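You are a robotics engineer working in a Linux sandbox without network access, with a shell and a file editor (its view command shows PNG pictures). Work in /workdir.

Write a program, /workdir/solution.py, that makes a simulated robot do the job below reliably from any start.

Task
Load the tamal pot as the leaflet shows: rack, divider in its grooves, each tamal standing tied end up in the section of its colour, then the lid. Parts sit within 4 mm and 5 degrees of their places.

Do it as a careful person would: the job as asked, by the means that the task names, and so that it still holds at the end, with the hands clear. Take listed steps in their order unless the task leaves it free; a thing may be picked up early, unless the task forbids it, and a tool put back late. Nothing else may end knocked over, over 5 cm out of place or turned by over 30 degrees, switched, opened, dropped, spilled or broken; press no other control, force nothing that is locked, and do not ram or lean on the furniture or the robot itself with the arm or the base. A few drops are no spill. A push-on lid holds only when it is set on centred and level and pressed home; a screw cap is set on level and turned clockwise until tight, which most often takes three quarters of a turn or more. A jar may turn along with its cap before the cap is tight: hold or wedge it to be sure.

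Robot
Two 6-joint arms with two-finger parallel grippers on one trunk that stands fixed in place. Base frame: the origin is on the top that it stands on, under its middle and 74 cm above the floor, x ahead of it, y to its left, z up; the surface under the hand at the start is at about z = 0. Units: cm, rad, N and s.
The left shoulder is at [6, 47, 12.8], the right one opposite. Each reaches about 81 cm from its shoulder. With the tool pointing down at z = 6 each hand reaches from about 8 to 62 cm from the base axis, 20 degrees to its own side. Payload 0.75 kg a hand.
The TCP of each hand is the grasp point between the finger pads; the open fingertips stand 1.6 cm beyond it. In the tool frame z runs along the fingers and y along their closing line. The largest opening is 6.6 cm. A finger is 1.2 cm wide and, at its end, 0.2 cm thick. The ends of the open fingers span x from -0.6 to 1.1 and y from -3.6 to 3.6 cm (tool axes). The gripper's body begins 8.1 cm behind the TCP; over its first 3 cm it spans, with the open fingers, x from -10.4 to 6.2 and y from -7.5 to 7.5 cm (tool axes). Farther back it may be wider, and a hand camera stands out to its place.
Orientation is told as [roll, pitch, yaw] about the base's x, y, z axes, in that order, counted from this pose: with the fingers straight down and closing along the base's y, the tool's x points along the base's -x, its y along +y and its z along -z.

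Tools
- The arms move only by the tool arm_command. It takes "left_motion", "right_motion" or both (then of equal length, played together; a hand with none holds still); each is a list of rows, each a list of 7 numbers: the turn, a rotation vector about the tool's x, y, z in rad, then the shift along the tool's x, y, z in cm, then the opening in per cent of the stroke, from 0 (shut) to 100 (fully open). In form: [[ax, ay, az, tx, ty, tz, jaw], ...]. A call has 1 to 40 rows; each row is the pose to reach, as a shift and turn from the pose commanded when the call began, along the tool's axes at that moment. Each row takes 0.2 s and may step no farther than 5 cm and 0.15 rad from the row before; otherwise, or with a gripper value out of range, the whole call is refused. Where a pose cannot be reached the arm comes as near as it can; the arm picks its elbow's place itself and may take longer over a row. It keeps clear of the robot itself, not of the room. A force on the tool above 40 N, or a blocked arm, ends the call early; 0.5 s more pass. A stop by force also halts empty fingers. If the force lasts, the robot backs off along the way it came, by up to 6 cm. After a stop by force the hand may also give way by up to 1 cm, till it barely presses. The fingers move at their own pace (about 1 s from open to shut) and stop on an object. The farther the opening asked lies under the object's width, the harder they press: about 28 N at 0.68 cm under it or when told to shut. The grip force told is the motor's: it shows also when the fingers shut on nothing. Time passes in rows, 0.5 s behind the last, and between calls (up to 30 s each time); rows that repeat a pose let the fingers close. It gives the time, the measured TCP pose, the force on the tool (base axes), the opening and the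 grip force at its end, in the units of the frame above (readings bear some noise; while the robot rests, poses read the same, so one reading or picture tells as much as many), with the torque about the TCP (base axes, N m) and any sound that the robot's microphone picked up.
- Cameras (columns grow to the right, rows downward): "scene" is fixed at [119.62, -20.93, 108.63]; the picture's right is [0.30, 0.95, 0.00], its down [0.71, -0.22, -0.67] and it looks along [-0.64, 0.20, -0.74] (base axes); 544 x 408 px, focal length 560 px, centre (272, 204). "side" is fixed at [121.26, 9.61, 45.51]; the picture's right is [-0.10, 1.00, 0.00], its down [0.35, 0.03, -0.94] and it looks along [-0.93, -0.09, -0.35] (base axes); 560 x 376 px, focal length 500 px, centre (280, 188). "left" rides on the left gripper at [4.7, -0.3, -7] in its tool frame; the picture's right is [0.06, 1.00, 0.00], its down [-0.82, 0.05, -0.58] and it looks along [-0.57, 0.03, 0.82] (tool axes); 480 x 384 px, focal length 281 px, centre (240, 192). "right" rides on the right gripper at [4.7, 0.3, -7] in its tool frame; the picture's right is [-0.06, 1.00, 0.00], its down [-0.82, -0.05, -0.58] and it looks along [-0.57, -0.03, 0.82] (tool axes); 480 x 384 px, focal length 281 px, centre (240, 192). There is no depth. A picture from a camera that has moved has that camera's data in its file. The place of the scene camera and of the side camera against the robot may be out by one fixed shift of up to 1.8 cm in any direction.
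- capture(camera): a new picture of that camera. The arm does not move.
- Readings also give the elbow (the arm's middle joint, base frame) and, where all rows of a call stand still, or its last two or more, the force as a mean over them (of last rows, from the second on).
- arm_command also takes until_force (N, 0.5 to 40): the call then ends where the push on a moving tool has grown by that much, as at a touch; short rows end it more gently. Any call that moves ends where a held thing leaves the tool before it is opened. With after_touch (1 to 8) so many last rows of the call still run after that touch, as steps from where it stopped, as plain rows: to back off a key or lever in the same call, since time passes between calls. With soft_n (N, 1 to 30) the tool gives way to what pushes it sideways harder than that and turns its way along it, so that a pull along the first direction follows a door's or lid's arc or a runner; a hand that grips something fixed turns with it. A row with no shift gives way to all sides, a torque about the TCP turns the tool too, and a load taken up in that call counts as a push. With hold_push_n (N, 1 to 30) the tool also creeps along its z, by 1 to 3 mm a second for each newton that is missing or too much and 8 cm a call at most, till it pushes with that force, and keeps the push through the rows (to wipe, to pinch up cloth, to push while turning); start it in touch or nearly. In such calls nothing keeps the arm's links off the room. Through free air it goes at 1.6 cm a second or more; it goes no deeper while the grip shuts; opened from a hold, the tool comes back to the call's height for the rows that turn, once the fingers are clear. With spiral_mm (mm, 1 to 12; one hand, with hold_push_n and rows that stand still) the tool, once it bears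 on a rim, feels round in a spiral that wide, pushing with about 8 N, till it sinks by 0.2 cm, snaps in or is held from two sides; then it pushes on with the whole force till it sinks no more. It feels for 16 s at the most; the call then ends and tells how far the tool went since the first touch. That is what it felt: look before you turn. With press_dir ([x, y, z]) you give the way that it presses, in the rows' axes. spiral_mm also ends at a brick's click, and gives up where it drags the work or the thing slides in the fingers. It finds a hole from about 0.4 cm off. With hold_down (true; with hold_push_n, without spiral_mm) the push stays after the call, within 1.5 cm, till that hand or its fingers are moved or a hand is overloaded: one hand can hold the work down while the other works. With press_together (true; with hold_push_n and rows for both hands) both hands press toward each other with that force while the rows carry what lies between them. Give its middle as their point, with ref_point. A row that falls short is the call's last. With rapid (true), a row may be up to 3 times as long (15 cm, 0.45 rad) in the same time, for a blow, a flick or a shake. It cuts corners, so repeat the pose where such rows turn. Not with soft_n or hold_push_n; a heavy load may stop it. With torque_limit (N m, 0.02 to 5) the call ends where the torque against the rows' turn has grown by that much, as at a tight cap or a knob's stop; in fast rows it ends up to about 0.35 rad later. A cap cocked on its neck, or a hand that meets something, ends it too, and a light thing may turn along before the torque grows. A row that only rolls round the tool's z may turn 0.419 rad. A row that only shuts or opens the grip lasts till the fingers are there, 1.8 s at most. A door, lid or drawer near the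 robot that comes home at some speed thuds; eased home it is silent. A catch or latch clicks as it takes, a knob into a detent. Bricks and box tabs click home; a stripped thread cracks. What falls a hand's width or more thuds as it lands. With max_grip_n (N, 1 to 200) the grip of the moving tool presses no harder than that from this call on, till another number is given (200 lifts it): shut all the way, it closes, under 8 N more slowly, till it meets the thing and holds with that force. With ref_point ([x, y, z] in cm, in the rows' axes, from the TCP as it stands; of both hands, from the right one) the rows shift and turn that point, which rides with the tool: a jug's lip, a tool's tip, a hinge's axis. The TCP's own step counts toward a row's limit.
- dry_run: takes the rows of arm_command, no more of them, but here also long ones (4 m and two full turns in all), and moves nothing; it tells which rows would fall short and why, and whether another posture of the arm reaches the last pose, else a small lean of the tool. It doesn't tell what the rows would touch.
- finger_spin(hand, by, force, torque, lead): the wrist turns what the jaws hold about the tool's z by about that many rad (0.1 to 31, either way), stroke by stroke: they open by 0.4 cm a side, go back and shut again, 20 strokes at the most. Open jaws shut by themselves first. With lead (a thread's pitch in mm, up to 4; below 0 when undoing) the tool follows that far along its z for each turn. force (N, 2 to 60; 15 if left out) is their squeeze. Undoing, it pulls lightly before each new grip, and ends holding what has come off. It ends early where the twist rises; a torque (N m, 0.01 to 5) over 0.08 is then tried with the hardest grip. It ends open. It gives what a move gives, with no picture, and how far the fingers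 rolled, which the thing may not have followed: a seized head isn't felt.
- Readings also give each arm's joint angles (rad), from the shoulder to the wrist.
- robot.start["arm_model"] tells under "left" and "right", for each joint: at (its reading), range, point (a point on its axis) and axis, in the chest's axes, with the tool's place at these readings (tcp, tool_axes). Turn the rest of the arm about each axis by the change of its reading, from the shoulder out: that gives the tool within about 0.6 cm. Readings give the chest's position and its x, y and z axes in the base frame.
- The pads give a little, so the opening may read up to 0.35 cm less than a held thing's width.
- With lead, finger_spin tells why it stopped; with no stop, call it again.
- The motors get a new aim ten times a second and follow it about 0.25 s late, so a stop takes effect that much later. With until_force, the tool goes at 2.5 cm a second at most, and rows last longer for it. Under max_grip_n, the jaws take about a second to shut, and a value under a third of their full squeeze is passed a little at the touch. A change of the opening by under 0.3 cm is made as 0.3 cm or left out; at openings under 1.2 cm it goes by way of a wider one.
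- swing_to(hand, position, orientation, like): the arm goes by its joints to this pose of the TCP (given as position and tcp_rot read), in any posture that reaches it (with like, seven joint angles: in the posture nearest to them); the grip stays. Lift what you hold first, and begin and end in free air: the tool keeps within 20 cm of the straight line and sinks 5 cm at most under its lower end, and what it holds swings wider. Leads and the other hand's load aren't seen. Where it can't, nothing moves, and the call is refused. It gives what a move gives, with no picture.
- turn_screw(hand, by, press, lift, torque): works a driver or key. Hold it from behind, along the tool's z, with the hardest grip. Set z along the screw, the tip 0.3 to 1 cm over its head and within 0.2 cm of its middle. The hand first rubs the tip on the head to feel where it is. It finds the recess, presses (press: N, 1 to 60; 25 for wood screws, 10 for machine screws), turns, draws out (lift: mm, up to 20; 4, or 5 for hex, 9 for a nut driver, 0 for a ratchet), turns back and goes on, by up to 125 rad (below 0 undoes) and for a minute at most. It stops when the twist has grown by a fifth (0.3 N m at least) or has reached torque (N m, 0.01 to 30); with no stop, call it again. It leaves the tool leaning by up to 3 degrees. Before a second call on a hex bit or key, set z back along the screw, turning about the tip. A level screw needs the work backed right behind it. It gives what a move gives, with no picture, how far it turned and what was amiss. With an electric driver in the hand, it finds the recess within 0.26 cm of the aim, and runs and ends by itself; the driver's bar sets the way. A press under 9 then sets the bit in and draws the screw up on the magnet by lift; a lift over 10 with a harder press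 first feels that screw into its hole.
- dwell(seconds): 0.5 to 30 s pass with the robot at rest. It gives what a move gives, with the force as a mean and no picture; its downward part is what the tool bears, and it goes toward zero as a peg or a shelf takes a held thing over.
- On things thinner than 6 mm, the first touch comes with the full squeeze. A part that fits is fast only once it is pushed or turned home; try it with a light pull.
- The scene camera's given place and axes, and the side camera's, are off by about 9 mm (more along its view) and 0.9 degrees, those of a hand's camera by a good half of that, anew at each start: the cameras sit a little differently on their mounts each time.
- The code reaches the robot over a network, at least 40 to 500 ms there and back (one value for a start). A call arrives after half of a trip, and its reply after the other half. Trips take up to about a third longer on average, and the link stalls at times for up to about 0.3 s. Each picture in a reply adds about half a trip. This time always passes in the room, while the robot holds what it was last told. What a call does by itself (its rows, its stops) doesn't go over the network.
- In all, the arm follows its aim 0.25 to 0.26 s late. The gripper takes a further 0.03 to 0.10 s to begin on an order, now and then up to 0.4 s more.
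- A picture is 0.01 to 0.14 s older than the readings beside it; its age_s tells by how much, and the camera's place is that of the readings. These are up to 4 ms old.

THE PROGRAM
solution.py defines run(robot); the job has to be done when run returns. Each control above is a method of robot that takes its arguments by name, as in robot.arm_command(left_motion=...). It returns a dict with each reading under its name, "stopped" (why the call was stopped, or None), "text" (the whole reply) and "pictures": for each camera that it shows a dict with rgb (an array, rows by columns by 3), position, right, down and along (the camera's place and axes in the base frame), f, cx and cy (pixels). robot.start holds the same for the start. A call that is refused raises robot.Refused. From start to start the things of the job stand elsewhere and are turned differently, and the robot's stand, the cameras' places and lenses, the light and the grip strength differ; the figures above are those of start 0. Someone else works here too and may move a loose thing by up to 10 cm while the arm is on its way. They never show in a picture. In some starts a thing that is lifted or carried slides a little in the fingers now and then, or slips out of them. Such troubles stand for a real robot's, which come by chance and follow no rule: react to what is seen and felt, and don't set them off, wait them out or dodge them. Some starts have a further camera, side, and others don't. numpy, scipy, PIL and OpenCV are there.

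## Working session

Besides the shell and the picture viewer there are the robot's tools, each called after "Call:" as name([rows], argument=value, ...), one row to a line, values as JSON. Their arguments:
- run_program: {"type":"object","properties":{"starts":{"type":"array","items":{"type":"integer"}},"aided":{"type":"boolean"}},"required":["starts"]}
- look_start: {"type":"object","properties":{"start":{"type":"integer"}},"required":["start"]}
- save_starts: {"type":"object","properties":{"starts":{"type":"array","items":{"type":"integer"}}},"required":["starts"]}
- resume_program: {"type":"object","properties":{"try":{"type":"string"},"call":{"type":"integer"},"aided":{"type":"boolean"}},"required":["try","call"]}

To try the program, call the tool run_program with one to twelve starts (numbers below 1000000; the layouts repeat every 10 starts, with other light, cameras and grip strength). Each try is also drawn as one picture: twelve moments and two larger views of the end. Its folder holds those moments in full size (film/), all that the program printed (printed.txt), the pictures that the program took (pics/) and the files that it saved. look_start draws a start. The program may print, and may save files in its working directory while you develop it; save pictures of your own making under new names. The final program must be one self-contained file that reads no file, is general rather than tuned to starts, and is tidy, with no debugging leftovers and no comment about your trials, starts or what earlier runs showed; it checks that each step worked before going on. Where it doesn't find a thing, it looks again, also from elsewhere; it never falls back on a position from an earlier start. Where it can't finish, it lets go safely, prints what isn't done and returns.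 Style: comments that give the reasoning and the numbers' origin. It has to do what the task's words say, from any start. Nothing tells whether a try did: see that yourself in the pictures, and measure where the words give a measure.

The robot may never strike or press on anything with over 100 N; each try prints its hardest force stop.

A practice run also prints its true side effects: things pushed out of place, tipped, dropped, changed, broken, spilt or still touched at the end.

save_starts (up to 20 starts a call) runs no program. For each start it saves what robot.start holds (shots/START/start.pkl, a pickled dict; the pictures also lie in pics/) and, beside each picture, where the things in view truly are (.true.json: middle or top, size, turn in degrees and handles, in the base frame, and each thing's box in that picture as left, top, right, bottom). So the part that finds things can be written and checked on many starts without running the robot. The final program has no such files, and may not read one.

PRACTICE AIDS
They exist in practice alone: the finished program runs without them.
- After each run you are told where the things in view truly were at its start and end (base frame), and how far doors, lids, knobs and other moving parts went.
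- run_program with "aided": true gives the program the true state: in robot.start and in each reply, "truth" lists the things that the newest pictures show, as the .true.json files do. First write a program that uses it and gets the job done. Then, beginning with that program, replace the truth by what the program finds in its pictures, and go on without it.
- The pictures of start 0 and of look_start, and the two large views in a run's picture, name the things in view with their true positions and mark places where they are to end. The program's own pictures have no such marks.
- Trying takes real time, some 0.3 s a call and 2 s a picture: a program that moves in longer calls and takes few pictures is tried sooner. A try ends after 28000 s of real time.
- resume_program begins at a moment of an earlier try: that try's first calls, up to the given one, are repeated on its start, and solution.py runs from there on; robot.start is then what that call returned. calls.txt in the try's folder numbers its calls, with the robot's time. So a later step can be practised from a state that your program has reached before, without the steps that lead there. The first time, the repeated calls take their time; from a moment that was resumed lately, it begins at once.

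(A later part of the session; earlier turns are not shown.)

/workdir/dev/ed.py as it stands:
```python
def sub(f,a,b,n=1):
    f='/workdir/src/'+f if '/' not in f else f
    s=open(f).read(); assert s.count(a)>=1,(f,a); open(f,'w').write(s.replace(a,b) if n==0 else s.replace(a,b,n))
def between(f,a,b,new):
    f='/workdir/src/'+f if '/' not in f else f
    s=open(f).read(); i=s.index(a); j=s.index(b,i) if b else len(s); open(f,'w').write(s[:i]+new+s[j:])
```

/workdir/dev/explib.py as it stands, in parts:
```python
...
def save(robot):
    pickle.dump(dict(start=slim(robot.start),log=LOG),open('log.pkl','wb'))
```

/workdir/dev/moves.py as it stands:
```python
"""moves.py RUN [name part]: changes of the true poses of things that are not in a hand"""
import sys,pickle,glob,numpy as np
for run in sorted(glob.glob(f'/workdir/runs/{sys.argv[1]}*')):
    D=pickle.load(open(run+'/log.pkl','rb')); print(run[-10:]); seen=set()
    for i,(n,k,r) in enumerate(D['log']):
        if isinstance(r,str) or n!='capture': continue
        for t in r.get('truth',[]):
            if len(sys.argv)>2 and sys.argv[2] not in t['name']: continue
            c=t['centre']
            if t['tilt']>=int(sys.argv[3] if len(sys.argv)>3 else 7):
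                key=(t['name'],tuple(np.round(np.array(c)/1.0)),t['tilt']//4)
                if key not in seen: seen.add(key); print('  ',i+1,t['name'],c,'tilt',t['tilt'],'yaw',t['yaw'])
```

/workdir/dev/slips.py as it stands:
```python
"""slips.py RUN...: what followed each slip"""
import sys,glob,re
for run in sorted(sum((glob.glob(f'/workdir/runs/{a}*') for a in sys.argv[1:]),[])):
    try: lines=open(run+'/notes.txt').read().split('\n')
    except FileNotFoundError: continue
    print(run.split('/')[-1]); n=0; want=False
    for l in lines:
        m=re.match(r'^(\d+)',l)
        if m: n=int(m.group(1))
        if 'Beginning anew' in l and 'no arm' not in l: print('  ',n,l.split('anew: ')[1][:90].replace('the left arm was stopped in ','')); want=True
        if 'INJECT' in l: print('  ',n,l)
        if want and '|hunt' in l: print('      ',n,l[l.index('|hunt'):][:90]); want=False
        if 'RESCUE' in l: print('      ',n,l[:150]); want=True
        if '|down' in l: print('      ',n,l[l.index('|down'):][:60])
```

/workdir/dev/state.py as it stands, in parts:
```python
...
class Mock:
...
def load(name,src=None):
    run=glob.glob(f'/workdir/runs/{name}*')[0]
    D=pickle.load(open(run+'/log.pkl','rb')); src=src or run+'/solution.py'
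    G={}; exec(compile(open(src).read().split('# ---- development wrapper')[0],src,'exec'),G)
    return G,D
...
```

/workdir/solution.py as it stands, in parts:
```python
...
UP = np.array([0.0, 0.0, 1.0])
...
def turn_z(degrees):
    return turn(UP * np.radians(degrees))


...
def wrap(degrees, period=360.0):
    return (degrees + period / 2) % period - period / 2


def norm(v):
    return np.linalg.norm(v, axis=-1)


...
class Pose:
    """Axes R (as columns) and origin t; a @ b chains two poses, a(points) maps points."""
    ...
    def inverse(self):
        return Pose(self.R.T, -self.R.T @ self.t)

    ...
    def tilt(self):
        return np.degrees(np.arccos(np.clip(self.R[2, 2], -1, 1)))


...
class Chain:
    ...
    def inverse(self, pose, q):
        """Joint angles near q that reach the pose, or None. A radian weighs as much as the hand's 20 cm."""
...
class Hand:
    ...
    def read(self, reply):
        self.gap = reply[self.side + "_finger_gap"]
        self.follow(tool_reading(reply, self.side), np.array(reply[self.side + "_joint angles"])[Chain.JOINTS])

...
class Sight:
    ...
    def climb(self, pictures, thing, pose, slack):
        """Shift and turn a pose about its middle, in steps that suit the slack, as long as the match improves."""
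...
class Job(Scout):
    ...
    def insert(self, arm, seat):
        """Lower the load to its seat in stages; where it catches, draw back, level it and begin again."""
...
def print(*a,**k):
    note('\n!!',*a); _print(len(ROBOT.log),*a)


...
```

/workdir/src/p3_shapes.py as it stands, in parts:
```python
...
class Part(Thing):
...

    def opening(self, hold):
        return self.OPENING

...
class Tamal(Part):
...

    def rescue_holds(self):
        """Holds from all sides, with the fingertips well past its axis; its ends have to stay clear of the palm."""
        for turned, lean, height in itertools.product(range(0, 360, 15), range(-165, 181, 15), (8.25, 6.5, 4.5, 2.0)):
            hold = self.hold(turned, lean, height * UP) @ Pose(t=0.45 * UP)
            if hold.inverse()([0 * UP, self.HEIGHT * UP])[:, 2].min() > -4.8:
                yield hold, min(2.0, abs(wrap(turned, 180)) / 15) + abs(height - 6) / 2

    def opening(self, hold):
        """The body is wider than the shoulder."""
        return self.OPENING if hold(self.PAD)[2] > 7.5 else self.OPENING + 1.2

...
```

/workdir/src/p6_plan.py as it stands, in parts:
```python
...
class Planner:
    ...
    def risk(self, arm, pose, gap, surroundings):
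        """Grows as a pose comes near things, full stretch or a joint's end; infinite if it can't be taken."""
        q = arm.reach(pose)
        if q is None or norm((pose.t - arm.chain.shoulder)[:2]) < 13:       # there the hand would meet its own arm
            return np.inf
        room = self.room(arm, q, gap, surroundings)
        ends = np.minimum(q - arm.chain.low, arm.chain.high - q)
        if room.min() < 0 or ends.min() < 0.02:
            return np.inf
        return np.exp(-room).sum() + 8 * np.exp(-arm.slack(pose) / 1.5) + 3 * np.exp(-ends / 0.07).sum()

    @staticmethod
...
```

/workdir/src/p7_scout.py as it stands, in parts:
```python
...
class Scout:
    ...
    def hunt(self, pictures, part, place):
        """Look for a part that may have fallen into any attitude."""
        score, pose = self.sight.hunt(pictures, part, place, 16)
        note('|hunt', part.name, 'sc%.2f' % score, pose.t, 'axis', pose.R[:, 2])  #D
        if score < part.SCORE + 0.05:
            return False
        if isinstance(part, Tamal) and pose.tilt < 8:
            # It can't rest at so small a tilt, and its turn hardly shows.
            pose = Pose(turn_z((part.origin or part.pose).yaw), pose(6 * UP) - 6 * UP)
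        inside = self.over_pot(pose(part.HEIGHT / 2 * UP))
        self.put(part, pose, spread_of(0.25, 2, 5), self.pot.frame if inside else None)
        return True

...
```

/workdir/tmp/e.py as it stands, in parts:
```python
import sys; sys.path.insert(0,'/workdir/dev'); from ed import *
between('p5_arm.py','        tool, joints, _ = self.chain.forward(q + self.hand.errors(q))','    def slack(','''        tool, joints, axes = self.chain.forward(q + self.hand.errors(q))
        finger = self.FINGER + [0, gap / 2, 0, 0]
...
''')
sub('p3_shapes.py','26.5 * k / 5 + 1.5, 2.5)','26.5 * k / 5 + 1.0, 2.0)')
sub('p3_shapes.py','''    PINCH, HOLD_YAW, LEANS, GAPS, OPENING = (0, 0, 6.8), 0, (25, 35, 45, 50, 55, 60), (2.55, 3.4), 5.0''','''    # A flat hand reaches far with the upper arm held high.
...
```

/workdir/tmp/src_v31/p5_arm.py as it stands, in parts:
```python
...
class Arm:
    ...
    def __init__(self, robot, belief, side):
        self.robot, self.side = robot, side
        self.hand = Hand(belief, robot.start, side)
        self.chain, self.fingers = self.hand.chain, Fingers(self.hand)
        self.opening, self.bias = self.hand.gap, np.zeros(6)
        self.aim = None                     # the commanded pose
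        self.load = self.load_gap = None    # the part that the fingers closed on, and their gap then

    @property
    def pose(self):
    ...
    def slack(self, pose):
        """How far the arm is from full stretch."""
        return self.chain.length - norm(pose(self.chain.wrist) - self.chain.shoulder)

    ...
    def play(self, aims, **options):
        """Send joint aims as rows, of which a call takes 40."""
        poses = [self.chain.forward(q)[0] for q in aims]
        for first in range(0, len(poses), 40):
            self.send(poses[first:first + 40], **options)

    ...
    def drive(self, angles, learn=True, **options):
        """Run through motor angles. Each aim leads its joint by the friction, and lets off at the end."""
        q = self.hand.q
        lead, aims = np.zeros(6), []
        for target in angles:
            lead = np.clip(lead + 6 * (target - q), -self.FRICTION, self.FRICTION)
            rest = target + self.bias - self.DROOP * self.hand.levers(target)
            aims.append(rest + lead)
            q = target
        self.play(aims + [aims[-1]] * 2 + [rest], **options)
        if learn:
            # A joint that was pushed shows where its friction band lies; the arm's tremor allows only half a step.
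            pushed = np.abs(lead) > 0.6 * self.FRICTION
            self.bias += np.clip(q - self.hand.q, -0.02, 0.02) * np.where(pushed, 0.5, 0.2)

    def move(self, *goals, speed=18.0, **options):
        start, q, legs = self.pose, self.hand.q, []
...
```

```bash
cd /workdir && python3 - <<'EOF'
import sys; sys.path.insert(0,'dev')
from ed import *
sub('p7_scout.py','''            # It can't rest at so small a tilt, and its turn hardly shows.
            pose = Pose(turn_z((part.origin or part.pose).yaw), pose(6 * UP) - 6 * UP)
''','''            # It can't rest at so small a tilt. Of its turn, only a quarter turn shows.
            upright = [Pose(turn_z((part.origin or part.pose).yaw + by), pose(6 * UP) - 6 * UP) for by in (0, 90)]
            pose = max(upright, key=lambda pose: self.sight.climb(pictures, part, pose, 1)[0])
''')
between('p3_shapes.py','    def rescue_holds(self):','    def opening(self, hold):\n        """The body','''    def rescue_holds(self):
        """Holds from all sides, with the fingertips well past its axis; its ends have to stay clear of the palm."""
        # Held off its centre of weight, at 4.5, a lying tamal swings, and from its shoulder it then slips.
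        swing = 1.5 * np.sin(np.radians(self.pose.tilt)) ** 2
        for turned, lean, height in itertools.product(range(0, 360, 15), range(-165, 181, 15), (8.25, 6.5, 4.5, 2.0)):
            hold = self.hold(turned, lean, height * UP) @ Pose(t=0.45 * UP)
            if hold.inverse()([0 * UP, self.HEIGHT * UP])[:, 2].min() > -4.8:
                yield hold, min(2.0, abs(wrap(turned, 180)) / 15) + abs(height - 6) / 2 + swing * (height - 4.5) ** 2

''')
sub('p5_arm.py','''        self.load = self.load_gap = None    # the part that the fingers closed on, and their gap then
''','''        self.load = self.load_gap = None    # the part that the fingers closed on, and their gap then
        self.shunned = []                   # postures that it didn't get to, though its hand was empty
''')
sub('p5_arm.py','''        self.play(aims + [aims[-1]] * 2 + [rest], **options)
''','''        try:
            self.play(aims + [aims[-1]] * 2 + [rest], **options)
        except Failed:
            if not self.load:
                self.shunned.append(q)
            raise
''')
sub('p6_plan.py','''        """Grows as a pose comes near things, full stretch or a joint's end; infinite if it can't be taken."""
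''','''        """Grows near things, full stretch, a joint's end or a shunned posture; infinite if the pose can't be taken."""
''')
sub('p6_plan.py','''        return np.exp(-room).sum() + 8 * np.exp(-arm.slack(pose) / 1.5) + 3 * np.exp(-ends / 0.07).sum()
''','''        return (np.exp(-room).sum() + 8 * np.exp(-arm.slack(pose) / 1.5) + 3 * np.exp(-ends / 0.07).sum()
                + sum(20 * np.exp(-norm(q - shunned) / 0.4) for shunned in arm.shunned))
''')
EOF
sed -i 's/^P_NEAR,P_FAR,P_STEEL,MOST=.*/P_NEAR,P_FAR,P_STEEL,MOST=0.3,0.0,0.15,3/' dev/faults.py; rm -rf runs/028_*; ./mk.sh dev/faults.py && python3 -c "import ast,sys; ast.parse(open('solution.py').read())"; cp -r src tmp/src_v33
```

```text
(no output)
```

Call:
run_program(starts=[7,3,10,11,12,16], aided=true)

```text
start 7: the program ran to its end; ended at 975 s after 451 calls; force stops 0; side effects: none; picture: runs/033_start7/film.png
truly, at the start (base frame, cm): steaming rack middle [42.8, -18.0, 7.5], turned 135.0 degrees; pot divider middle [50.2, 3.2, 5.8], turned -165.0 degrees; green tamal middle [13.4, 19.1, 6.4], turned 135.0 degrees; green tamal middle [22.6, 19.8, 6.4], turned 135.0 degrees; green tamal middle [4.2, 18.4, 6.4], turned 135.0 degrees; red tamal middle [14.1, 28.3, 6.4], turned 135.0 degrees; red tamal middle [12.7, 9.9, 6.4], turned 135.0 degrees; red tamal middle [17.7, 14.8, 6.4], turned 135.0 degrees; pink tamal middle [18.4, 24.0, 6.4], turned 135.0 degrees; pink tamal middle [9.2, 23.3, 6.4], turned 135.0 degrees; pink tamal middle [8.5, 14.1, 6.4], turned 135.0 degrees; domed lid middle [62.8, -16.8, 5.0], turned 135.0 degrees; tamal work board middle [36.4, -0.4, 1.5], turned 135.0 degrees; tamal pot middle [27.9, -1.1, 7.0], turned 135.0 degrees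; leaflet middle [17.0, -26.7, 13.3], turned 130.0 degrees
truly, at the end (base frame, cm): steaming rack middle [27.8, -1.0, 7.9], turned 135.0 degrees; pot divider middle [25.8, -0.5, 8.8], turned -105.0 degrees; green tamal middle [22.2, -1.8, 9.4], turned 45.0 degrees; green tamal middle [26.7, -6.5, 9.4], turned -137.0 degrees; green tamal middle [25.0, -3.6, 9.4], turned 44.0 degrees; red tamal middle [31.8, -1.9, 9.4], turned 164.0 degrees; red tamal middle [33.3, 1.4, 9.4], turned 162.0 degrees; red tamal middle [31.5, -5.3, 9.4], turned 165.0 degrees; pink tamal middle [29.7, 4.0, 9.4], turned -76.0 degrees; pink tamal middle [26.8, 2.6, 9.4], turned -77.0 degrees; pink tamal middle [23.7, 2.4, 9.4], turned -131.0 degrees; domed lid middle [27.9, -1.1, 15.6], turned -166.0 degrees; leaflet middle [17.0, -26.7, 13.3], turned 130.0 degrees; tamal pot middle [27.8, -1.1, 7.0], turned 135.0 degrees; tamal work board middle [36.4, -0.4, 1.5], turned 135.0 degrees
319 INJECT pink tamal [11.9 12.1 13.2]
322 Beginning anew: injected slip.
414 INJECT lid [ 62.4 -16.4  10.1]
417 Beginning anew: injected slip.
451 The pot is loaded and closed.
451 calls 451 cpu 140

start 3: the program ran to its end; ended at 1343 s after 582 calls; force stops 0; side effects: none; picture: runs/033_start3/film.png
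truly, at the start (base frame, cm): steaming rack middle [42.8, -18.0, 7.5], turned 135.0 degrees; pot divider middle [50.2, 3.2, 5.8], turned -165.0 degrees; green tamal middle [13.4, 19.1, 6.4], turned 135.0 degrees; green tamal middle [22.6, 19.8, 6.4], turned 135.0 degrees; green tamal middle [4.2, 18.4, 6.4], turned 135.0 degrees; red tamal middle [14.1, 28.3, 6.4], turned 135.0 degrees; red tamal middle [12.7, 9.9, 6.4], turned 135.0 degrees; red tamal middle [17.7, 14.8, 6.4], turned 135.0 degrees; pink tamal middle [18.4, 24.0, 6.4], turned 135.0 degrees; pink tamal middle [9.2, 23.3, 6.4], turned 135.0 degrees; pink tamal middle [8.5, 14.1, 6.4], turned 135.0 degrees; domed lid middle [62.8, -16.8, 5.0], turned 135.0 degrees; tamal pot middle [27.9, -1.1, 7.0], turned 135.0 degrees; tamal work board middle [36.4, -0.4, 1.5], turned 135.0 degrees; leaflet middle [20.9, -26.9, 13.9], turned 121.0 degrees
truly, at the end (base frame, cm): steaming rack middle [27.9, -1.1, 7.9], turned 134.0 degrees; pot divider middle [25.9, -0.5, 8.8], turned -105.0 degrees; green tamal middle [22.3, -2.0, 9.4], turned 28.0 degrees; green tamal middle [25.2, -3.8, 9.4], turned -135.0 degrees; green tamal middle [27.1, -6.8, 9.4], turned 46.0 degrees; red tamal middle [31.7, -2.3, 9.4], turned 164.0 degrees; red tamal middle [33.5, 0.8, 9.4], turned 165.0 degrees; red tamal middle [31.6, -5.7, 9.4], turned 166.0 degrees; pink tamal middle [30.0, 4.0, 9.4], turned -75.0 degrees; pink tamal middle [26.6, 2.5, 9.4], turned 91.0 degrees; pink tamal middle [23.3, 2.1, 9.4], turned 105.0 degrees; domed lid middle [27.8, -1.1, 15.6], turned 136.0 degrees; leaflet middle [20.4, -27.0, 13.9], turned 121.0 degrees; tamal pot middle [27.9, -1.1, 7.0], turned 135.0 degrees; tamal work board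 middle [36.4, -0.4, 1.5], turned 135.0 degrees
152 INJECT green tamal [14.9 18.6 12.7]
155 Beginning anew: injected slip.
344 INJECT pink tamal [12.1 21.9 12.5]
347 Beginning anew: injected slip.
364 Beginning anew: the left arm was left short of its aim.
378 Beginning anew: the left arm was left short of its aim.
389 Beginning anew: the left arm was left short of its aim.
403 Beginning anew: the left arm was left short of its aim.
410 Beginning anew: the left arm was left short of its aim.
416 Beginning anew: the left arm was left short of its aim.
435 Beginning anew: the left arm was left short of its aim.
437 STOP stopped in row 4 (left hand): the held thing left the tool
582 The pot is loaded and closed.
582 calls 582 cpu 235

start 10: the program ran to its end; ended at 735 s after 373 calls; force stops 0; side effects: none; picture: runs/033_start10/film.png
truly, at the start (base frame, cm): steaming rack middle [42.8, -18.0, 7.5], turned 135.0 degrees; pot divider middle [50.2, 3.2, 5.8], turned -165.0 degrees; green tamal middle [13.4, 19.1, 6.4], turned 135.0 degrees; green tamal middle [22.6, 19.8, 6.4], turned 135.0 degrees; green tamal middle [4.2, 18.4, 6.4], turned 135.0 degrees; red tamal middle [14.1, 28.3, 6.4], turned 135.0 degrees; red tamal middle [12.7, 9.9, 6.4], turned 135.0 degrees; red tamal middle [17.7, 14.8, 6.4], turned 135.0 degrees; pink tamal middle [18.4, 24.0, 6.4], turned 135.0 degrees; pink tamal middle [9.2, 23.3, 6.4], turned 135.0 degrees; pink tamal middle [8.5, 14.1, 6.4], turned 135.0 degrees; domed lid middle [62.8, -16.8, 5.0], turned 135.0 degrees; leaflet middle [19.0, -25.7, 13.3], turned 140.0 degrees; tamal work board middle [36.4, -0.4, 1.5], turned 135.0 degrees; tamal pot middle [27.9, -1.1, 7.0], turned 135.0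 degrees
truly, at the end (base frame, cm): steaming rack middle [27.9, -1.1, 7.9], turned 135.0 degrees; pot divider middle [25.8, -0.6, 8.8], turned -105.0 degrees; green tamal middle [22.1, -2.1, 9.4], turned 45.0 degrees; green tamal middle [27.0, -6.9, 9.4], turned -136.0 degrees; green tamal middle [25.1, -4.1, 9.4], turned 44.0 degrees; red tamal middle [31.6, -2.2, 9.4], turned 164.0 degrees; red tamal middle [33.1, 0.9, 9.4], turned 164.0 degrees; red tamal middle [31.4, -5.6, 9.4], turned 165.0 degrees; pink tamal middle [26.8, 2.6, 9.4], turned -77.0 degrees; pink tamal middle [29.9, 4.1, 9.4], turned -75.0 degrees; pink tamal middle [23.3, 2.4, 9.4], turned 104.0 degrees; domed lid middle [27.9, -1.1, 15.6], turned 136.0 degrees; leaflet middle [19.0, -25.7, 13.3], turned 140.0 degrees; tamal pot middle [27.9, -1.1, 7.0], turned 135.0 degrees; tamal work board middle [36.4, -0.4, 1.5], turned 135.0 degrees
109 INJECT green tamal [22.  19.6 19.6]
112 Beginning anew: injected slip.
373 The pot is loaded and closed.
373 calls 373 cpu 111

start 11: the program ran to its end; ended at 1223 s after 519 calls; force stops 0; side effects: ts divider was dropped, not set down; ts green2 was dropped, not set down; ts green1 was dropped, not set down; picture: runs/033_start11/film.png
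truly, at the start (base frame, cm): steaming rack middle [42.8, -18.0, 7.5], turned 135.0 degrees; pot divider middle [50.2, 3.2, 5.8], turned -165.0 degrees; green tamal middle [13.4, 19.1, 6.4], turned 135.0 degrees; green tamal middle [22.6, 19.8, 6.4], turned 135.0 degrees; green tamal middle [4.2, 18.4, 6.4], turned 135.0 degrees; red tamal middle [14.1, 28.3, 6.4], turned 135.0 degrees; red tamal middle [12.7, 9.9, 6.4], turned 135.0 degrees; red tamal middle [17.7, 14.8, 6.4], turned 135.0 degrees; pink tamal middle [18.4, 24.0, 6.4], turned 135.0 degrees; pink tamal middle [9.2, 23.3, 6.4], turned 135.0 degrees; pink tamal middle [8.5, 14.1, 6.4], turned 135.0 degrees; domed lid middle [62.8, -16.8, 5.0], turned 135.0 degrees; tamal pot middle [27.9, -1.1, 7.0], turned 135.0 degrees; tamal work board middle [36.4, -0.4, 1.5], turned 135.0 degrees; leaflet middle [20.9, -30.4, 13.3], turned 132.0 degrees
truly, at the end (base frame, cm): steaming rack middle [27.9, -1.2, 7.9], turned 135.0 degrees; pot divider middle [25.8, -0.8, 8.8], turned -105.0 degrees; green tamal middle [13.4, 19.1, 6.4], turned 135.0 degrees; green tamal middle [21.9, -2.1, 9.4], turned -164.0 degrees; green tamal middle [47.3, 4.7, 2.6], turned -180.0 degrees; red tamal middle [14.1, 28.3, 6.4], turned 135.0 degrees; red tamal middle [12.7, 9.9, 6.4], turned 135.0 degrees; red tamal middle [17.7, 14.8, 6.4], turned 135.0 degrees; pink tamal middle [18.4, 24.0, 6.4], turned 133.0 degrees; pink tamal middle [9.2, 23.3, 6.4], turned 135.0 degrees; pink tamal middle [8.5, 14.1, 6.4], turned 135.0 degrees; domed lid middle [62.8, -16.8, 5.0], turned 135.0 degrees; tamal work board middle [36.4, -0.4, 1.5], turned 135.0 degrees; tamal pot middle [27.9, -1.2, 7.0], turned 135.0 degrees; leaflet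 middle [20.9, -30.4, 13.3], turned 132.0 degrees
65 INJECT divider [47.4  4.5 18.7]
68 Beginning anew: injected slip.
132 INJECT green tamal [23.  19.6 19.6]
135 Beginning anew: injected slip.
219 INJECT green tamal [ 6.1 16.9 19.6]
222 Beginning anew: injected slip.
306 Beginning anew: the green tamal is no longer where it was.
321 Beginning anew: the green tamal is no longer where it was.
336 Beginning anew: the green tamal is no longer where it was.
351 Beginning anew: the green tamal is no longer where it was.
366 Beginning anew: the green tamal is no longer where it was.
381 Beginning anew: the green tamal is no longer where it was.
396 Beginning anew: the green tamal is no longer where it was.
516 Beginning anew: the green tamal is no longer where it was.
519 Not in place: green tamal, green tamal, red tamal, red tamal, red tamal, pink tamal, pink tamal, pink tamal, lid.
519 calls 519 cpu 348

start 12: the program ran to its end; ended at 1923 s after 880 calls; force stops 0; side effects: none; picture: runs/033_start12/film.png
truly, at the start (base frame, cm): steaming rack middle [42.8, -18.0, 7.5], turned 135.0 degrees; pot divider middle [50.2, 3.2, 5.8], turned -165.0 degrees; green tamal middle [13.4, 19.1, 6.4], turned 135.0 degrees; green tamal middle [22.6, 19.8, 6.4], turned 135.0 degrees; green tamal middle [4.2, 18.4, 6.4], turned 135.0 degrees; red tamal middle [14.1, 28.3, 6.4], turned 135.0 degrees; red tamal middle [12.7, 9.9, 6.4], turned 135.0 degrees; red tamal middle [17.7, 14.8, 6.4], turned 135.0 degrees; pink tamal middle [18.4, 24.0, 6.4], turned 135.0 degrees; pink tamal middle [9.2, 23.3, 6.4], turned 135.0 degrees; pink tamal middle [8.5, 14.1, 6.4], turned 135.0 degrees; domed lid middle [62.8, -16.8, 5.0], turned 135.0 degrees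; leaflet middle [21.1, -28.3, 14.2], turned 120.0 degrees; tamal pot middle [28.0, -1.1, 7.0], turned 135.0 degrees; tamal work board middle [36.4, -0.4, 1.5], turned 135.0 degrees
truly, at the end (base frame, cm): steaming rack middle [28.0, -1.0, 7.9], turned 135.0 degrees; pot divider middle [26.0, -0.5, 8.8], turned -105.0 degrees; green tamal middle [22.4, -1.7, 9.4], turned -26.0 degrees; green tamal middle [27.2, -6.6, 9.4], turned -136.0 degrees; green tamal middle [25.2, -3.7, 9.4], turned 45.0 degrees; red tamal middle [31.7, -5.3, 9.4], turned 164.0 degrees; red tamal middle [31.7, -2.1, 9.4], turned 165.0 degrees; red tamal middle [33.3, 1.3, 9.4], turned 173.0 degrees; pink tamal middle [30.2, 4.2, 9.4], turned -77.0 degrees; pink tamal middle [27.1, 2.9, 9.4], turned 64.0 degrees; pink tamal middle [23.5, 2.7, 9.4], turned -76.0 degrees; domed lid middle [28.1, -0.9, 15.6], turned -165.0 degrees; leaflet middle [21.1, -28.3, 14.2], turned 120.0 degrees; tamal pot middle [28.0, -1.0, 7.0], turned 135.0 degrees; tamal work board middle [36.4, -0.3, 1.5], turned 135.0 degrees
150 INJECT green tamal [ 5.7 17.9 12.7]
153 Beginning anew: injected slip.
242 INJECT green tamal [14.5 17.6 12.5]
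245 Beginning anew: injected slip.
332 INJECT red tamal [19.3 13.8 15.7]
335 Beginning anew: injected slip.
408 Beginning anew: the left arm can't reach [50.   2.6  7.5].
456 Beginning anew: the left arm can't reach [50.1  2.2  8.2].
644 Beginning anew: the pink tamal is no longer where it was.
658 Beginning anew: the pink tamal is no longer where it was.
672 Beginning anew: the pink tamal is no longer where it was.
689 Beginning anew: the left arm was left short of its aim.
880 The pot is loaded and closed.
880 calls 880 cpu 439

start 16: the program ran to its end; ended at 788 s after 415 calls; force stops 0; side effects: none; picture: runs/033_start16/film.png
truly, at the start (base frame, cm): steaming rack middle [42.8, -18.0, 7.5], turned 135.0 degrees; pot divider middle [50.2, 3.2, 5.8], turned -165.0 degrees; green tamal middle [13.4, 19.1, 6.4], turned 135.0 degrees; green tamal middle [22.6, 19.8, 6.4], turned 135.0 degrees; green tamal middle [4.2, 18.4, 6.4], turned 135.0 degrees; red tamal middle [14.1, 28.3, 6.4], turned 135.0 degrees; red tamal middle [12.7, 9.9, 6.4], turned 135.0 degrees; red tamal middle [17.7, 14.8, 6.4], turned 135.0 degrees; pink tamal middle [18.4, 24.0, 6.4], turned 135.0 degrees; pink tamal middle [9.2, 23.3, 6.4], turned 135.0 degrees; pink tamal middle [8.5, 14.1, 6.4], turned 135.0 degrees; domed lid middle [62.8, -16.8, 5.0], turned 135.0 degrees; tamal pot middle [27.9, -1.1, 7.0], turned 135.0 degrees; tamal work board middle [36.4, -0.4, 1.5], turned 135.0 degrees; leaflet middle [15.1, -27.8, 13.3], turned 146.0 degrees
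truly, at the end (base frame, cm): steaming rack middle [27.9, -1.2, 7.9], turned 135.0 degrees; pot divider middle [25.8, -0.6, 8.8], turned -105.0 degrees; green tamal middle [22.3, -2.1, 9.4], turned 45.0 degrees; green tamal middle [25.3, -3.9, 9.4], turned -128.0 degrees; green tamal middle [27.1, -6.8, 9.4], turned 45.0 degrees; red tamal middle [31.8, -2.1, 9.4], turned 164.0 degrees; red tamal middle [33.3, 1.1, 9.4], turned 164.0 degrees; red tamal middle [31.5, -5.4, 9.4], turned 166.0 degrees; pink tamal middle [26.7, 2.8, 9.4], turned -76.0 degrees; pink tamal middle [30.1, 4.4, 9.4], turned -76.0 degrees; pink tamal middle [23.4, 2.4, 9.4], turned 105.0 degrees; domed lid middle [28.0, -1.2, 15.6], turned 135.0 degrees; leaflet middle [15.1, -27.8, 13.3], turned 146.0 degrees; tamal pot middle [27.9, -1.2, 7.0], turned 135.0 degrees; tamal work board middle [36.4, -0.4, 1.5], turned 135.0 degrees
154 INJECT green tamal [22.8 16.7 12.9]
157 Beginning anew: injected slip.
415 The pot is loaded and closed.
415 calls 415 cpu 126
```

```bash
cd /workdir; python3 dev/slips.py 033_start11 | cut -c1-165 | tail -n +5 | head -48; python3 dev/moves.py 033_start11 green 10 | head -20
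```

```text
   135 injected slip.
       145 |hunt green tamal sc0.50 [22.65 19.94  1.87] axis [-0.35  0.12  0.93] 
       145 == RESCUE green tamal risk 10.7 left lean 75 at 4.4 tool [-0.71 -0.51 -0.48] end [45.3  -6.74  1.2 ] 0.0 [-0.25 -0.93 -0.26]
       167 |down [0.01 0.08 0.09] 0.3693808310259861
       179 |hunt green tamal sc0.62 [44.82 -7.05  1.23] axis [0.04 0.04 1.  ]
   219 !! INJECT green tamal [ 6.1 16.9 19.6]
   222 injected slip.
       232 |hunt green tamal sc0.59 [ 3.29 15.49  4.09] axis [-0.46 -0.85 -0.25] 
       232 == RESCUE green tamal risk 36.5 left lean 120 at 4.7 tool [ 0.05 -0.34 -0.94] end [46.01  9.84  2.7 ] 90.0 [ 0.13 -0.48 -0.87]
       255 |down [-0.06  0.27  0.11] 0.6499990718007714
       267 |hunt green tamal sc0.64 [45.63 10.13  2.71] axis [ 0.26 -0.97 -0.05] 
       267 == RESCUE green tamal risk 34.4 left lean 135 at 4.8 tool [ 0.17 -0.65 -0.74] end [47.32 10.02  2.7 ] 90.0 [-0.   -0.71 -0.71]
       290 |down [-0.07  0.16  0.11] 0.5016403941686054
       302 |hunt green tamal sc0.62 [47.68  9.93  2.11] axis [-0.09 -1.    0.01] 
       302 == RESCUE green tamal risk 34.5 left lean 135 at 4.8 tool [-0.06 -0.71 -0.7 ] end [47.32 10.02  2.7 ] 90.0 [-0.   -0.71 -0.71]
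   306 the green tamal is no longer where it was.
       317 |hunt green tamal sc0.65 [47.17 10.1   2.78] axis [-0.05 -1.   -0.03] 
       317 == RESCUE green tamal risk 34.4 left lean 135 at 4.8 tool [-0.03 -0.69 -0.73] end [47.32 10.02  2.7 ] 90.0 [-0.   -0.71 -0.71]
   321 the green tamal is no longer where it was.
       332 |hunt green tamal sc0.64 [47.2   9.95  2.58] axis [-0.04 -1.   -0.04] 
       332 == RESCUE green tamal risk 34.4 left lean 135 at 4.8 tool [-0.04 -0.68 -0.73] end [47.32 10.02  2.7 ] 90.0 [-0.   -0.71 -0.71]
   336 the green tamal is no longer where it was.
       347 |hunt green tamal sc0.62 [47.68  9.93  2.11] axis [-0.09 -1.    0.01] 
       347 == RESCUE green tamal risk 34.5 left lean 135 at 4.8 tool [-0.06 -0.71 -0.7 ] end [47.32 10.02  2.7 ] 90.0 [-0.   -0.71 -0.71]
   351 the green tamal is no longer where it was.
       362 |hunt green tamal sc0.65 [47.68  9.93  1.89] axis [-0.09 -0.99  0.06] 
       362 == RESCUE green tamal risk 34.6 left lean 135 at 4.8 tool [-0.07 -0.74 -0.67] end [47.32 10.02  2.7 ] 90.0 [-0.   -0.71 -0.71]
   366 the green tamal is no longer where it was.
       377 |hunt green tamal sc0.65 [47.47  9.95  2.11] axis [-0.05 -1.    0.01] 
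       377 == RESCUE green tamal risk 34.5 left lean 135 at 4.8 tool [-0.03 -0.72 -0.7 ] end [47.32 10.02  2.7 ] 90.0 [-0.   -0.71 -0.71]
   381 the green tamal is no longer where it was.
       392 |hunt green tamal sc0.65 [47.27  9.99  2.36] axis [-0.04 -1.   -0.01] 
       392 == RESCUE green tamal risk 34.4 left lean 135 at 4.8 tool [-0.03 -0.7  -0.72] end [47.32 10.02  2.7 ] 90.0 [-0.   -0.71 -0.71]
   396 the green tamal is no longer where it was.
       407 |hunt green tamal sc0.64 [47.14 10.01  2.51] axis [-0.04 -1.   -0.03] 
       407 == RESCUE green tamal risk 34.4 left lean 135 at 4.8 tool [-0.03 -0.68 -0.73] end [47.32 10.02  2.7 ] 90.0 [-0.   -0.71 -0.71]
       428 |down [-0.02  0.19  0.11] 0.18660226377662617
       440 |hunt green tamal sc0.65 [47.39 10.68  2.86] axis [-0.03 -1.   -0.06] 
       440 == RESCUE green tamal risk 34.3 left lean 135 at 4.8 tool [-0.02 -0.66 -0.75] end [47.32 10.02  2.7 ] 90.0 [-0.   -0.71 -0.71]
       466 |down [-0.01 -0.47  0.04] 2.2823117491071985
       478 |hunt green tamal sc0.66 [47.15 10.14  2.35] axis [-0.05 -1.    0.  ] 
       478 == RESCUE green tamal risk 34.5 left lean 135 at 4.8 tool [-0.04 -0.71 -0.7 ] end [47.32 10.02  2.7 ] 90.0 [-0.   -0.71 -0.71]
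       500 |down [-0.08  0.23 -0.07] 0.2792218270627219
       512 |hunt green tamal sc0.66 [46.91 10.21  2.95] axis [-0.   -1.   -0.06] 
       512 == RESCUE green tamal risk 34.3 left lean 135 at 4.8 tool [-0.   -0.67 -0.75] end [47.32 10.02  2.7 ] 90.0 [-0.   -0.71 -0.71]
   516 the green tamal is no longer where it was.
33_start11
   137 green tamal [21.2, 20.2, 6.5] tilt 23 yaw 147.0
   156 green tamal [21.0, 20.4, 18.0] tilt 23 yaw 147.0
   224 green tamal [1.5, 11.2, 2.9] tilt 112 yaw 138.0
   244 green tamal [1.5, 11.5, 14.3] tilt 112 yaw 137.0
   248 green tamal [47.1, 5.4, 14.1] tilt 93 yaw -166.0
   252 green tamal [47.2, 4.9, 5.5] tilt 92 yaw -165.0
   255 green tamal [47.3, 5.0, 3.0] tilt 91 yaw -165.0
   279 green tamal [46.8, 4.9, 13.6] tilt 91 yaw -165.0
   286 green tamal [47.1, 4.3, 5.6] tilt 92 yaw 175.0
   290 green tamal [47.3, 4.6, 3.1] tilt 92 yaw 176.0
   417 green tamal [47.1, 4.7, 13.4] tilt 91 yaw 177.0
   423 green tamal [47.5, 5.0, 5.9] tilt 91 yaw 180.0
   428 green tamal [47.6, 5.1, 3.2] tilt 93 yaw 177.0
   431 green tamal [47.5, 5.1, 2.6] tilt 91 yaw 178.0
   462 green tamal [47.3, 4.9, 5.7] tilt 91 yaw 178.0
```

```bash
cd /workdir && python3 dev/slips.py 033_start12 | cut -c1-165 | tail -n +12 | head -60;  python3 dev/moves.py 033_start12 pink 10 | head -20
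```

```text
       280 |down [ 0.03 -0.08  0.63] 0.6984634537122105
       292 |hunt green tamal sc0.65 [50.62  1.4   1.34] axis [ 0.04 -0.    1.  ]
   332 !! INJECT red tamal [19.3 13.8 15.7]
   335 injected slip.
       345 |hunt red tamal sc0.72 [21.06 16.08  4.09] axis [-0.55  0.83 -0.03] 
       345 == RESCUE red tamal risk 40.2 left lean 120 at 4.7 tool [-0.26  0.4  -0.88] end [48.38  5.57  2.7 ] 90.0 [ 0.25 -0.43 -0.87]
       372 |down [-0.11 -0.02 -0.22] 1.2634443940588245
       384 |hunt red tamal sc0.73 [48.72  5.18  2.78] axis [ 0.51 -0.86 -0.07] 
       384 == RESCUE red tamal risk 33.8 left lean 135 at 4.8 tool [ 0.33 -0.57 -0.75] end [48.38  5.57  2.7 ] 90.0 [ 0.35 -0.61 -0.71]
       406 |down [ 0.05 -0.35  0.46] 24.88974932350973
   408 the left arm can't reach [50.   2.6  7.5].
       429 |hunt red tamal sc0.67 [48.87  4.63  2.51] axis [ 0.48 -0.87 -0.06] 
       429 == RESCUE red tamal risk 33.9 left lean 135 at 4.8 tool [ 0.31 -0.58 -0.75] end [48.38  5.57  2.7 ] 90.0 [ 0.35 -0.61 -0.71]
       454 |down [-0.05 -0.05  1.04] 23.58424487098644
   456 the left arm can't reach [50.1  2.2  8.2].
       465 |down [-0.07  0.02  0.11] 0.16150650981993767
       478 |hunt red tamal sc0.66 [49.38  3.4   3.47] axis [ 0.46 -0.87 -0.2 ] 
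       478 == RESCUE red tamal risk 33.8 left lean 150 at 4.9 tool [ 0.35 -0.66 -0.66] end [47.   -3.33  2.7 ] 90.0 [-0.   -0.87 -0.5 ]
       502 |down [-0.13  0.07  0.11] 0.3126631305680783
       514 |hunt red tamal sc0.75 [47.01 -3.56  2.87] axis [-0.04 -1.   -0.03] 
       514 == RESCUE red tamal risk 9.5 right lean 45 at 4.2 tool [ 0.21  0.72 -0.66] end [45.46 -9.04  1.2 ] 0.0 [-0.18  0.68 -0.71]
       535 |down [0.06 0.05 0.07] 0.13767338298978568
       546 |hunt red tamal sc0.66 [ 43.24 -18.48   1.35] axis [0.   0.04 1.  ]
   644 the pink tamal is no longer where it was.
       654 |hunt pink tamal sc0.48 [ 9.39 25.78  8.56] axis [ 0.05 -0.28 -0.96] 
       654 == RESCUE pink tamal risk 33.4 left lean 150 at 2.4 tool [-0.11  0.21 -0.97] end [47.   -3.33  2.7 ] 90.0 [-0.   -0.87 -0.5 ]
   658 the pink tamal is no longer where it was.
       668 |hunt pink tamal sc0.47 [ 9.24 25.93  9.31] axis [ 0.05 -0.28 -0.96] 
       668 == RESCUE pink tamal risk 33.2 left lean 150 at 2.4 tool [-0.11  0.21 -0.97] end [47.   -3.33  2.7 ] 90.0 [-0.   -0.87 -0.5 ]
   672 the pink tamal is no longer where it was.
       682 |hunt pink tamal sc0.50 [ 9.37 25.53  9.26] axis [ 0.02 -0.2  -0.98] 
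       682 == RESCUE pink tamal risk 32.9 left lean 150 at 2.4 tool [ 0.18 -0.64 -0.75] end [47.   -3.33  2.7 ] 90.0 [-0.   -0.87 -0.5 ]
   689 the left arm was left short of its aim.
       700 |hunt pink tamal sc0.47 [ 9.03 25.56  8.54] axis [ 0.16 -0.34 -0.93] 
       700 == RESCUE pink tamal risk 33.9 left lean 150 at 2.4 tool [-0.01  0.15 -0.99] end [47.   -3.33  2.7 ] 90.0 [-0.   -0.87 -0.5 ]
       724 |down [-0.13  0.09  0.2 ] 0.29696002680322586
       736 |hunt pink tamal sc0.62 [ 47.06 -11.18   2.83] axis [ 0.01  1.   -0.02] 
       736 == RESCUE pink tamal risk 14.5 left lean 30 at 4.1 tool [-0.01 -0.88 -0.48] end [50.91  1.2   1.2 ] 0.0 [ 0.25 -0.43 -0.87]
       761 |down [0.13 0.05 0.43] 0.540253525357042
       774 |hunt pink tamal sc0.67 [50.6   1.58  1.4 ] axis [ 0.04 -0.    1.  ] 
33_start12
   247 pink tamal [8.8, 24.6, 6.5] tilt 18 yaw 141.0
   711 pink tamal [8.9, 24.7, 18.1] tilt 21 yaw 135.0
   716 pink tamal [46.8, -5.5, 13.8] tilt 86 yaw 172.0
   720 pink tamal [46.7, -5.5, 5.0] tilt 87 yaw 173.0
   724 pink tamal [46.9, -5.8, 2.8] tilt 91 yaw -177.0
   746 pink tamal [46.7, -5.8, 13.5] tilt 92 yaw -174.0
```

```bash
cd /workdir && cat dev/state.py; cat > tmp/hunttest.py <<'EOF'
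import sys,pickle,glob,numpy as np
run=glob.glob(f'/workdir/runs/{sys.argv[1]}*')[0]; at=int(sys.argv[2])
D=pickle.load(open(run+'/log.pkl','rb'))
sys.path.insert(0,'/workdir/dev'); from state import End,Refused,Mock
G={}; src=run+'/solution.py'; exec(compile(open(src).read().split('# ---- development wrapper')[0],src,'exec'),G)
Pose,turn_z,UP=G['Pose'],G['turn_z'],G['UP']
np.set_printoptions(precision=2,suppress=True)
oc=G['Sight'].climb
def c(s,pictures,thing,pose,slack):
    r=oc(s,pictures,thing,pose,slack)
    if len(M.log)==at: print(slack,'from',pose.t,pose.R[:,2],'->','%.2f'%r[0],r[1].t,r[1].R[:,2],'yaw %.0f'%r[1].yaw,flush=True)
    return r
G['Sight'].climb=c
G['_print']=lambda *a,**k:None
M=G['ROBOT']=Mock(D,at,lambda:None)
try: G['run'](M)
except End: pass
EOF
export OPENBLAS_NUM_THREADS=1; python3 tmp/hunttest.py 033_start12 654 > tmp/h.txt 2>&1 & SC=0.85 python3 dev/replay.py 033_start11 302 306 321 > tmp/o.txt 2>&1; wait; cat tmp/h.txt; cp tmp/m.png tmp/m11.png; python3 - <<'EOF'
import pickle
from PIL import Image
L=pickle.load(open('/workdir/runs/033_start12/log.pkl','rb'))['log']
W=Image.new('RGB',(1224,660)); W.paste(Image.open('/workdir/tmp/m11.png'),(0,0))
for i,c in enumerate((648,650,654)): W.paste(Image.fromarray(list(L[c-1][2]['pictures'].values())[0]['rgb']).resize((408,326)),(i*408,330))
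W.save('/workdir/tmp/m.png')
EOF
```

```text
"""state.get(RUN, n): replays a logged try up to call n with its own solution (or src) and gives (G, job, log)"""
import sys,pickle,glob,os,io,contextlib,numpy as np
class End(BaseException): pass
class Refused(Exception): pass
def side_of(k): return 'left' if 'left_motion' in k or k.get('hand')=='left' else 'right'
class Mock:
    Refused=Refused
    def __init__(s,D,upto,hook=None): s.D=D; s.start=D['start']; s.log=[]; s.upto=upto; s.last=D['start']; s.hook=hook; s.extra=0
    def __getattr__(s,name):
        def call(**kw):
            L=s.D['log']
            if s.hook: s.hook()
            if len(s.log)>=min(s.upto,len(L)): raise End
            if name=='capture':
                while len(s.log)<len(L) and L[len(s.log)][0]!='capture':
                    s.log.append(L[len(s.log)])
                    if not isinstance(s.log[-1][2],str): s.last=s.log[-1][2]
                if len(s.log)>=len(L): raise End
            n,k,r=L[len(s.log)]
            if name!='capture' and n=='capture' and s.extra<12:
                s.extra+=1; return dict(s.last,stopped=None)
            s.extra=0
            if n!=name or k.get('camera')!=kw.get('camera'): print('DIVERGED at',len(s.log)+1,n,name,file=sys.stderr); raise End
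            s.log.append((n,k,r))
            if isinstance(r,str): raise Refused(r)
            if name!='capture': s.last=r
            return r
        return call
def load(name,src=None):
    run=glob.glob(f'/workdir/runs/{name}*')[0]
    D=pickle.load(open(run+'/log.pkl','rb')); src=src or run+'/solution.py'
    G={}; exec(compile(open(src).read().split('# ---- development wrapper')[0],src,'exec'),G)
    return G,D
def get(name,upto=10**6,src=None,quiet=True):
    G,D=load(name,src)
    G['ECHO']=not quiet; M=G['ROBOT']=Mock(D,upto); job=G['Job'](M)
    with contextlib.redirect_stdout(io.StringIO() if quiet else sys.stdout):
        try:
            if hasattr(job,"begin"): job.begin()
            job.work()
        except End: pass
        except G['Failed'] as e: print('failed',e,file=sys.stderr)
    return G,job,D
4 from [ 9.76 23.75  1.21] [-0.   -0.01  1.  ] -> 0.60 [10.31 23.14  1.56] [-0.11  0.35  0.93] yaw -46
4 from [10.05 23.29  1.33] [-0.1   0.31  0.95] -> 0.65 [10.05 23.29  1.93] [-0.1   0.31  0.95] yaw -161
4 from [10.   23.43  1.75] [-0.1   0.31  0.95] -> 0.62 [10.   23.43  1.75] [-0.1   0.31  0.95] yaw -161
4 from [ 9.12 26.06  9.85] [ 0.1  -0.31 -0.95] -> 0.63 [ 9.12 26.06  9.25] [ 0.1  -0.31 -0.95] yaw 19
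4 from [ 9.06 26.21 10.33] [ 0.1  -0.31 -0.95] -> 0.62 [ 9.06 26.21  9.73] [ 0.1  -0.31 -0.95] yaw 19
4 from [ 9.58 24.67  1.09] [0. 0. 1.] -> 0.59 [ 9.58 22.98  0.79] [0.   0.34 0.94] yaw 90
4 from [ 9.58 24.67  1.4 ] [0. 0. 1.] -> 0.60 [ 9.58 22.98  1.09] [0.   0.34 0.94] yaw 90
4 from [23.82  6.74 11.24] [-0.5   0.58  0.64] -> 0.31 [32.67  3.72  8.1 ] [-0.83  0.46  0.31] yaw -123
4 from [23.87  6.68 11.18] [-0.5   0.58  0.64] -> 0.37 [26.81  7.79 13.31] [-0.73  0.6   0.34] yaw -132
4 from [19.32 11.95 17.04] [ 0.5  -0.58 -0.64] -> 0.29 [25.39  8.87 12.78] [ 0.37 -0.68 -0.63] yaw 34
4 from [18.53 12.86 18.05] [ 0.5  -0.58 -0.64] -> 0.34 [20.68 11.36 15.97] [ 0.79 -0.4  -0.47] yaw 57
4 from [21.57  9.34  9.64] [0. 0. 1.] -> 0.28 [26.02  4.37  9.04] [-0.17  0.75  0.64] yaw 87
4 from [21.57  9.34  6.96] [0. 0. 1.] -> 0.26 [28.17  3.86  7.01] [0.   0.49 0.87] yaw 90
2 from [10.05 23.29  1.93] [-0.1   0.31  0.95] -> 0.53 [10.05 23.29  1.93] [-0.1   0.31  0.95] yaw -161
2 from [ 9.12 26.06  9.25] [ 0.1  -0.31 -0.95] -> 0.54 [ 9.12 25.76  8.95] [ 0.1  -0.31 -0.95] yaw 19
2 from [10.   23.43  1.75] [-0.1   0.31  0.95] -> 0.54 [10.   23.43  1.75] [-0.1   0.31  0.95] yaw -161
2 from [ 9.06 26.21  9.73] [ 0.1  -0.31 -0.95] -> 0.53 [ 9.06 25.91  9.43] [ 0.1  -0.31 -0.95] yaw 19
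1 from [ 9.12 25.76  8.95] [ 0.1  -0.31 -0.95] -> 0.48 [ 9.39 25.78  8.56] [ 0.05 -0.28 -0.96] yaw 18
1 from [10.   23.43  1.75] [-0.1   0.31  0.95] -> 0.47 [10.   23.28  2.05] [-0.1   0.31  0.95] yaw -161
```

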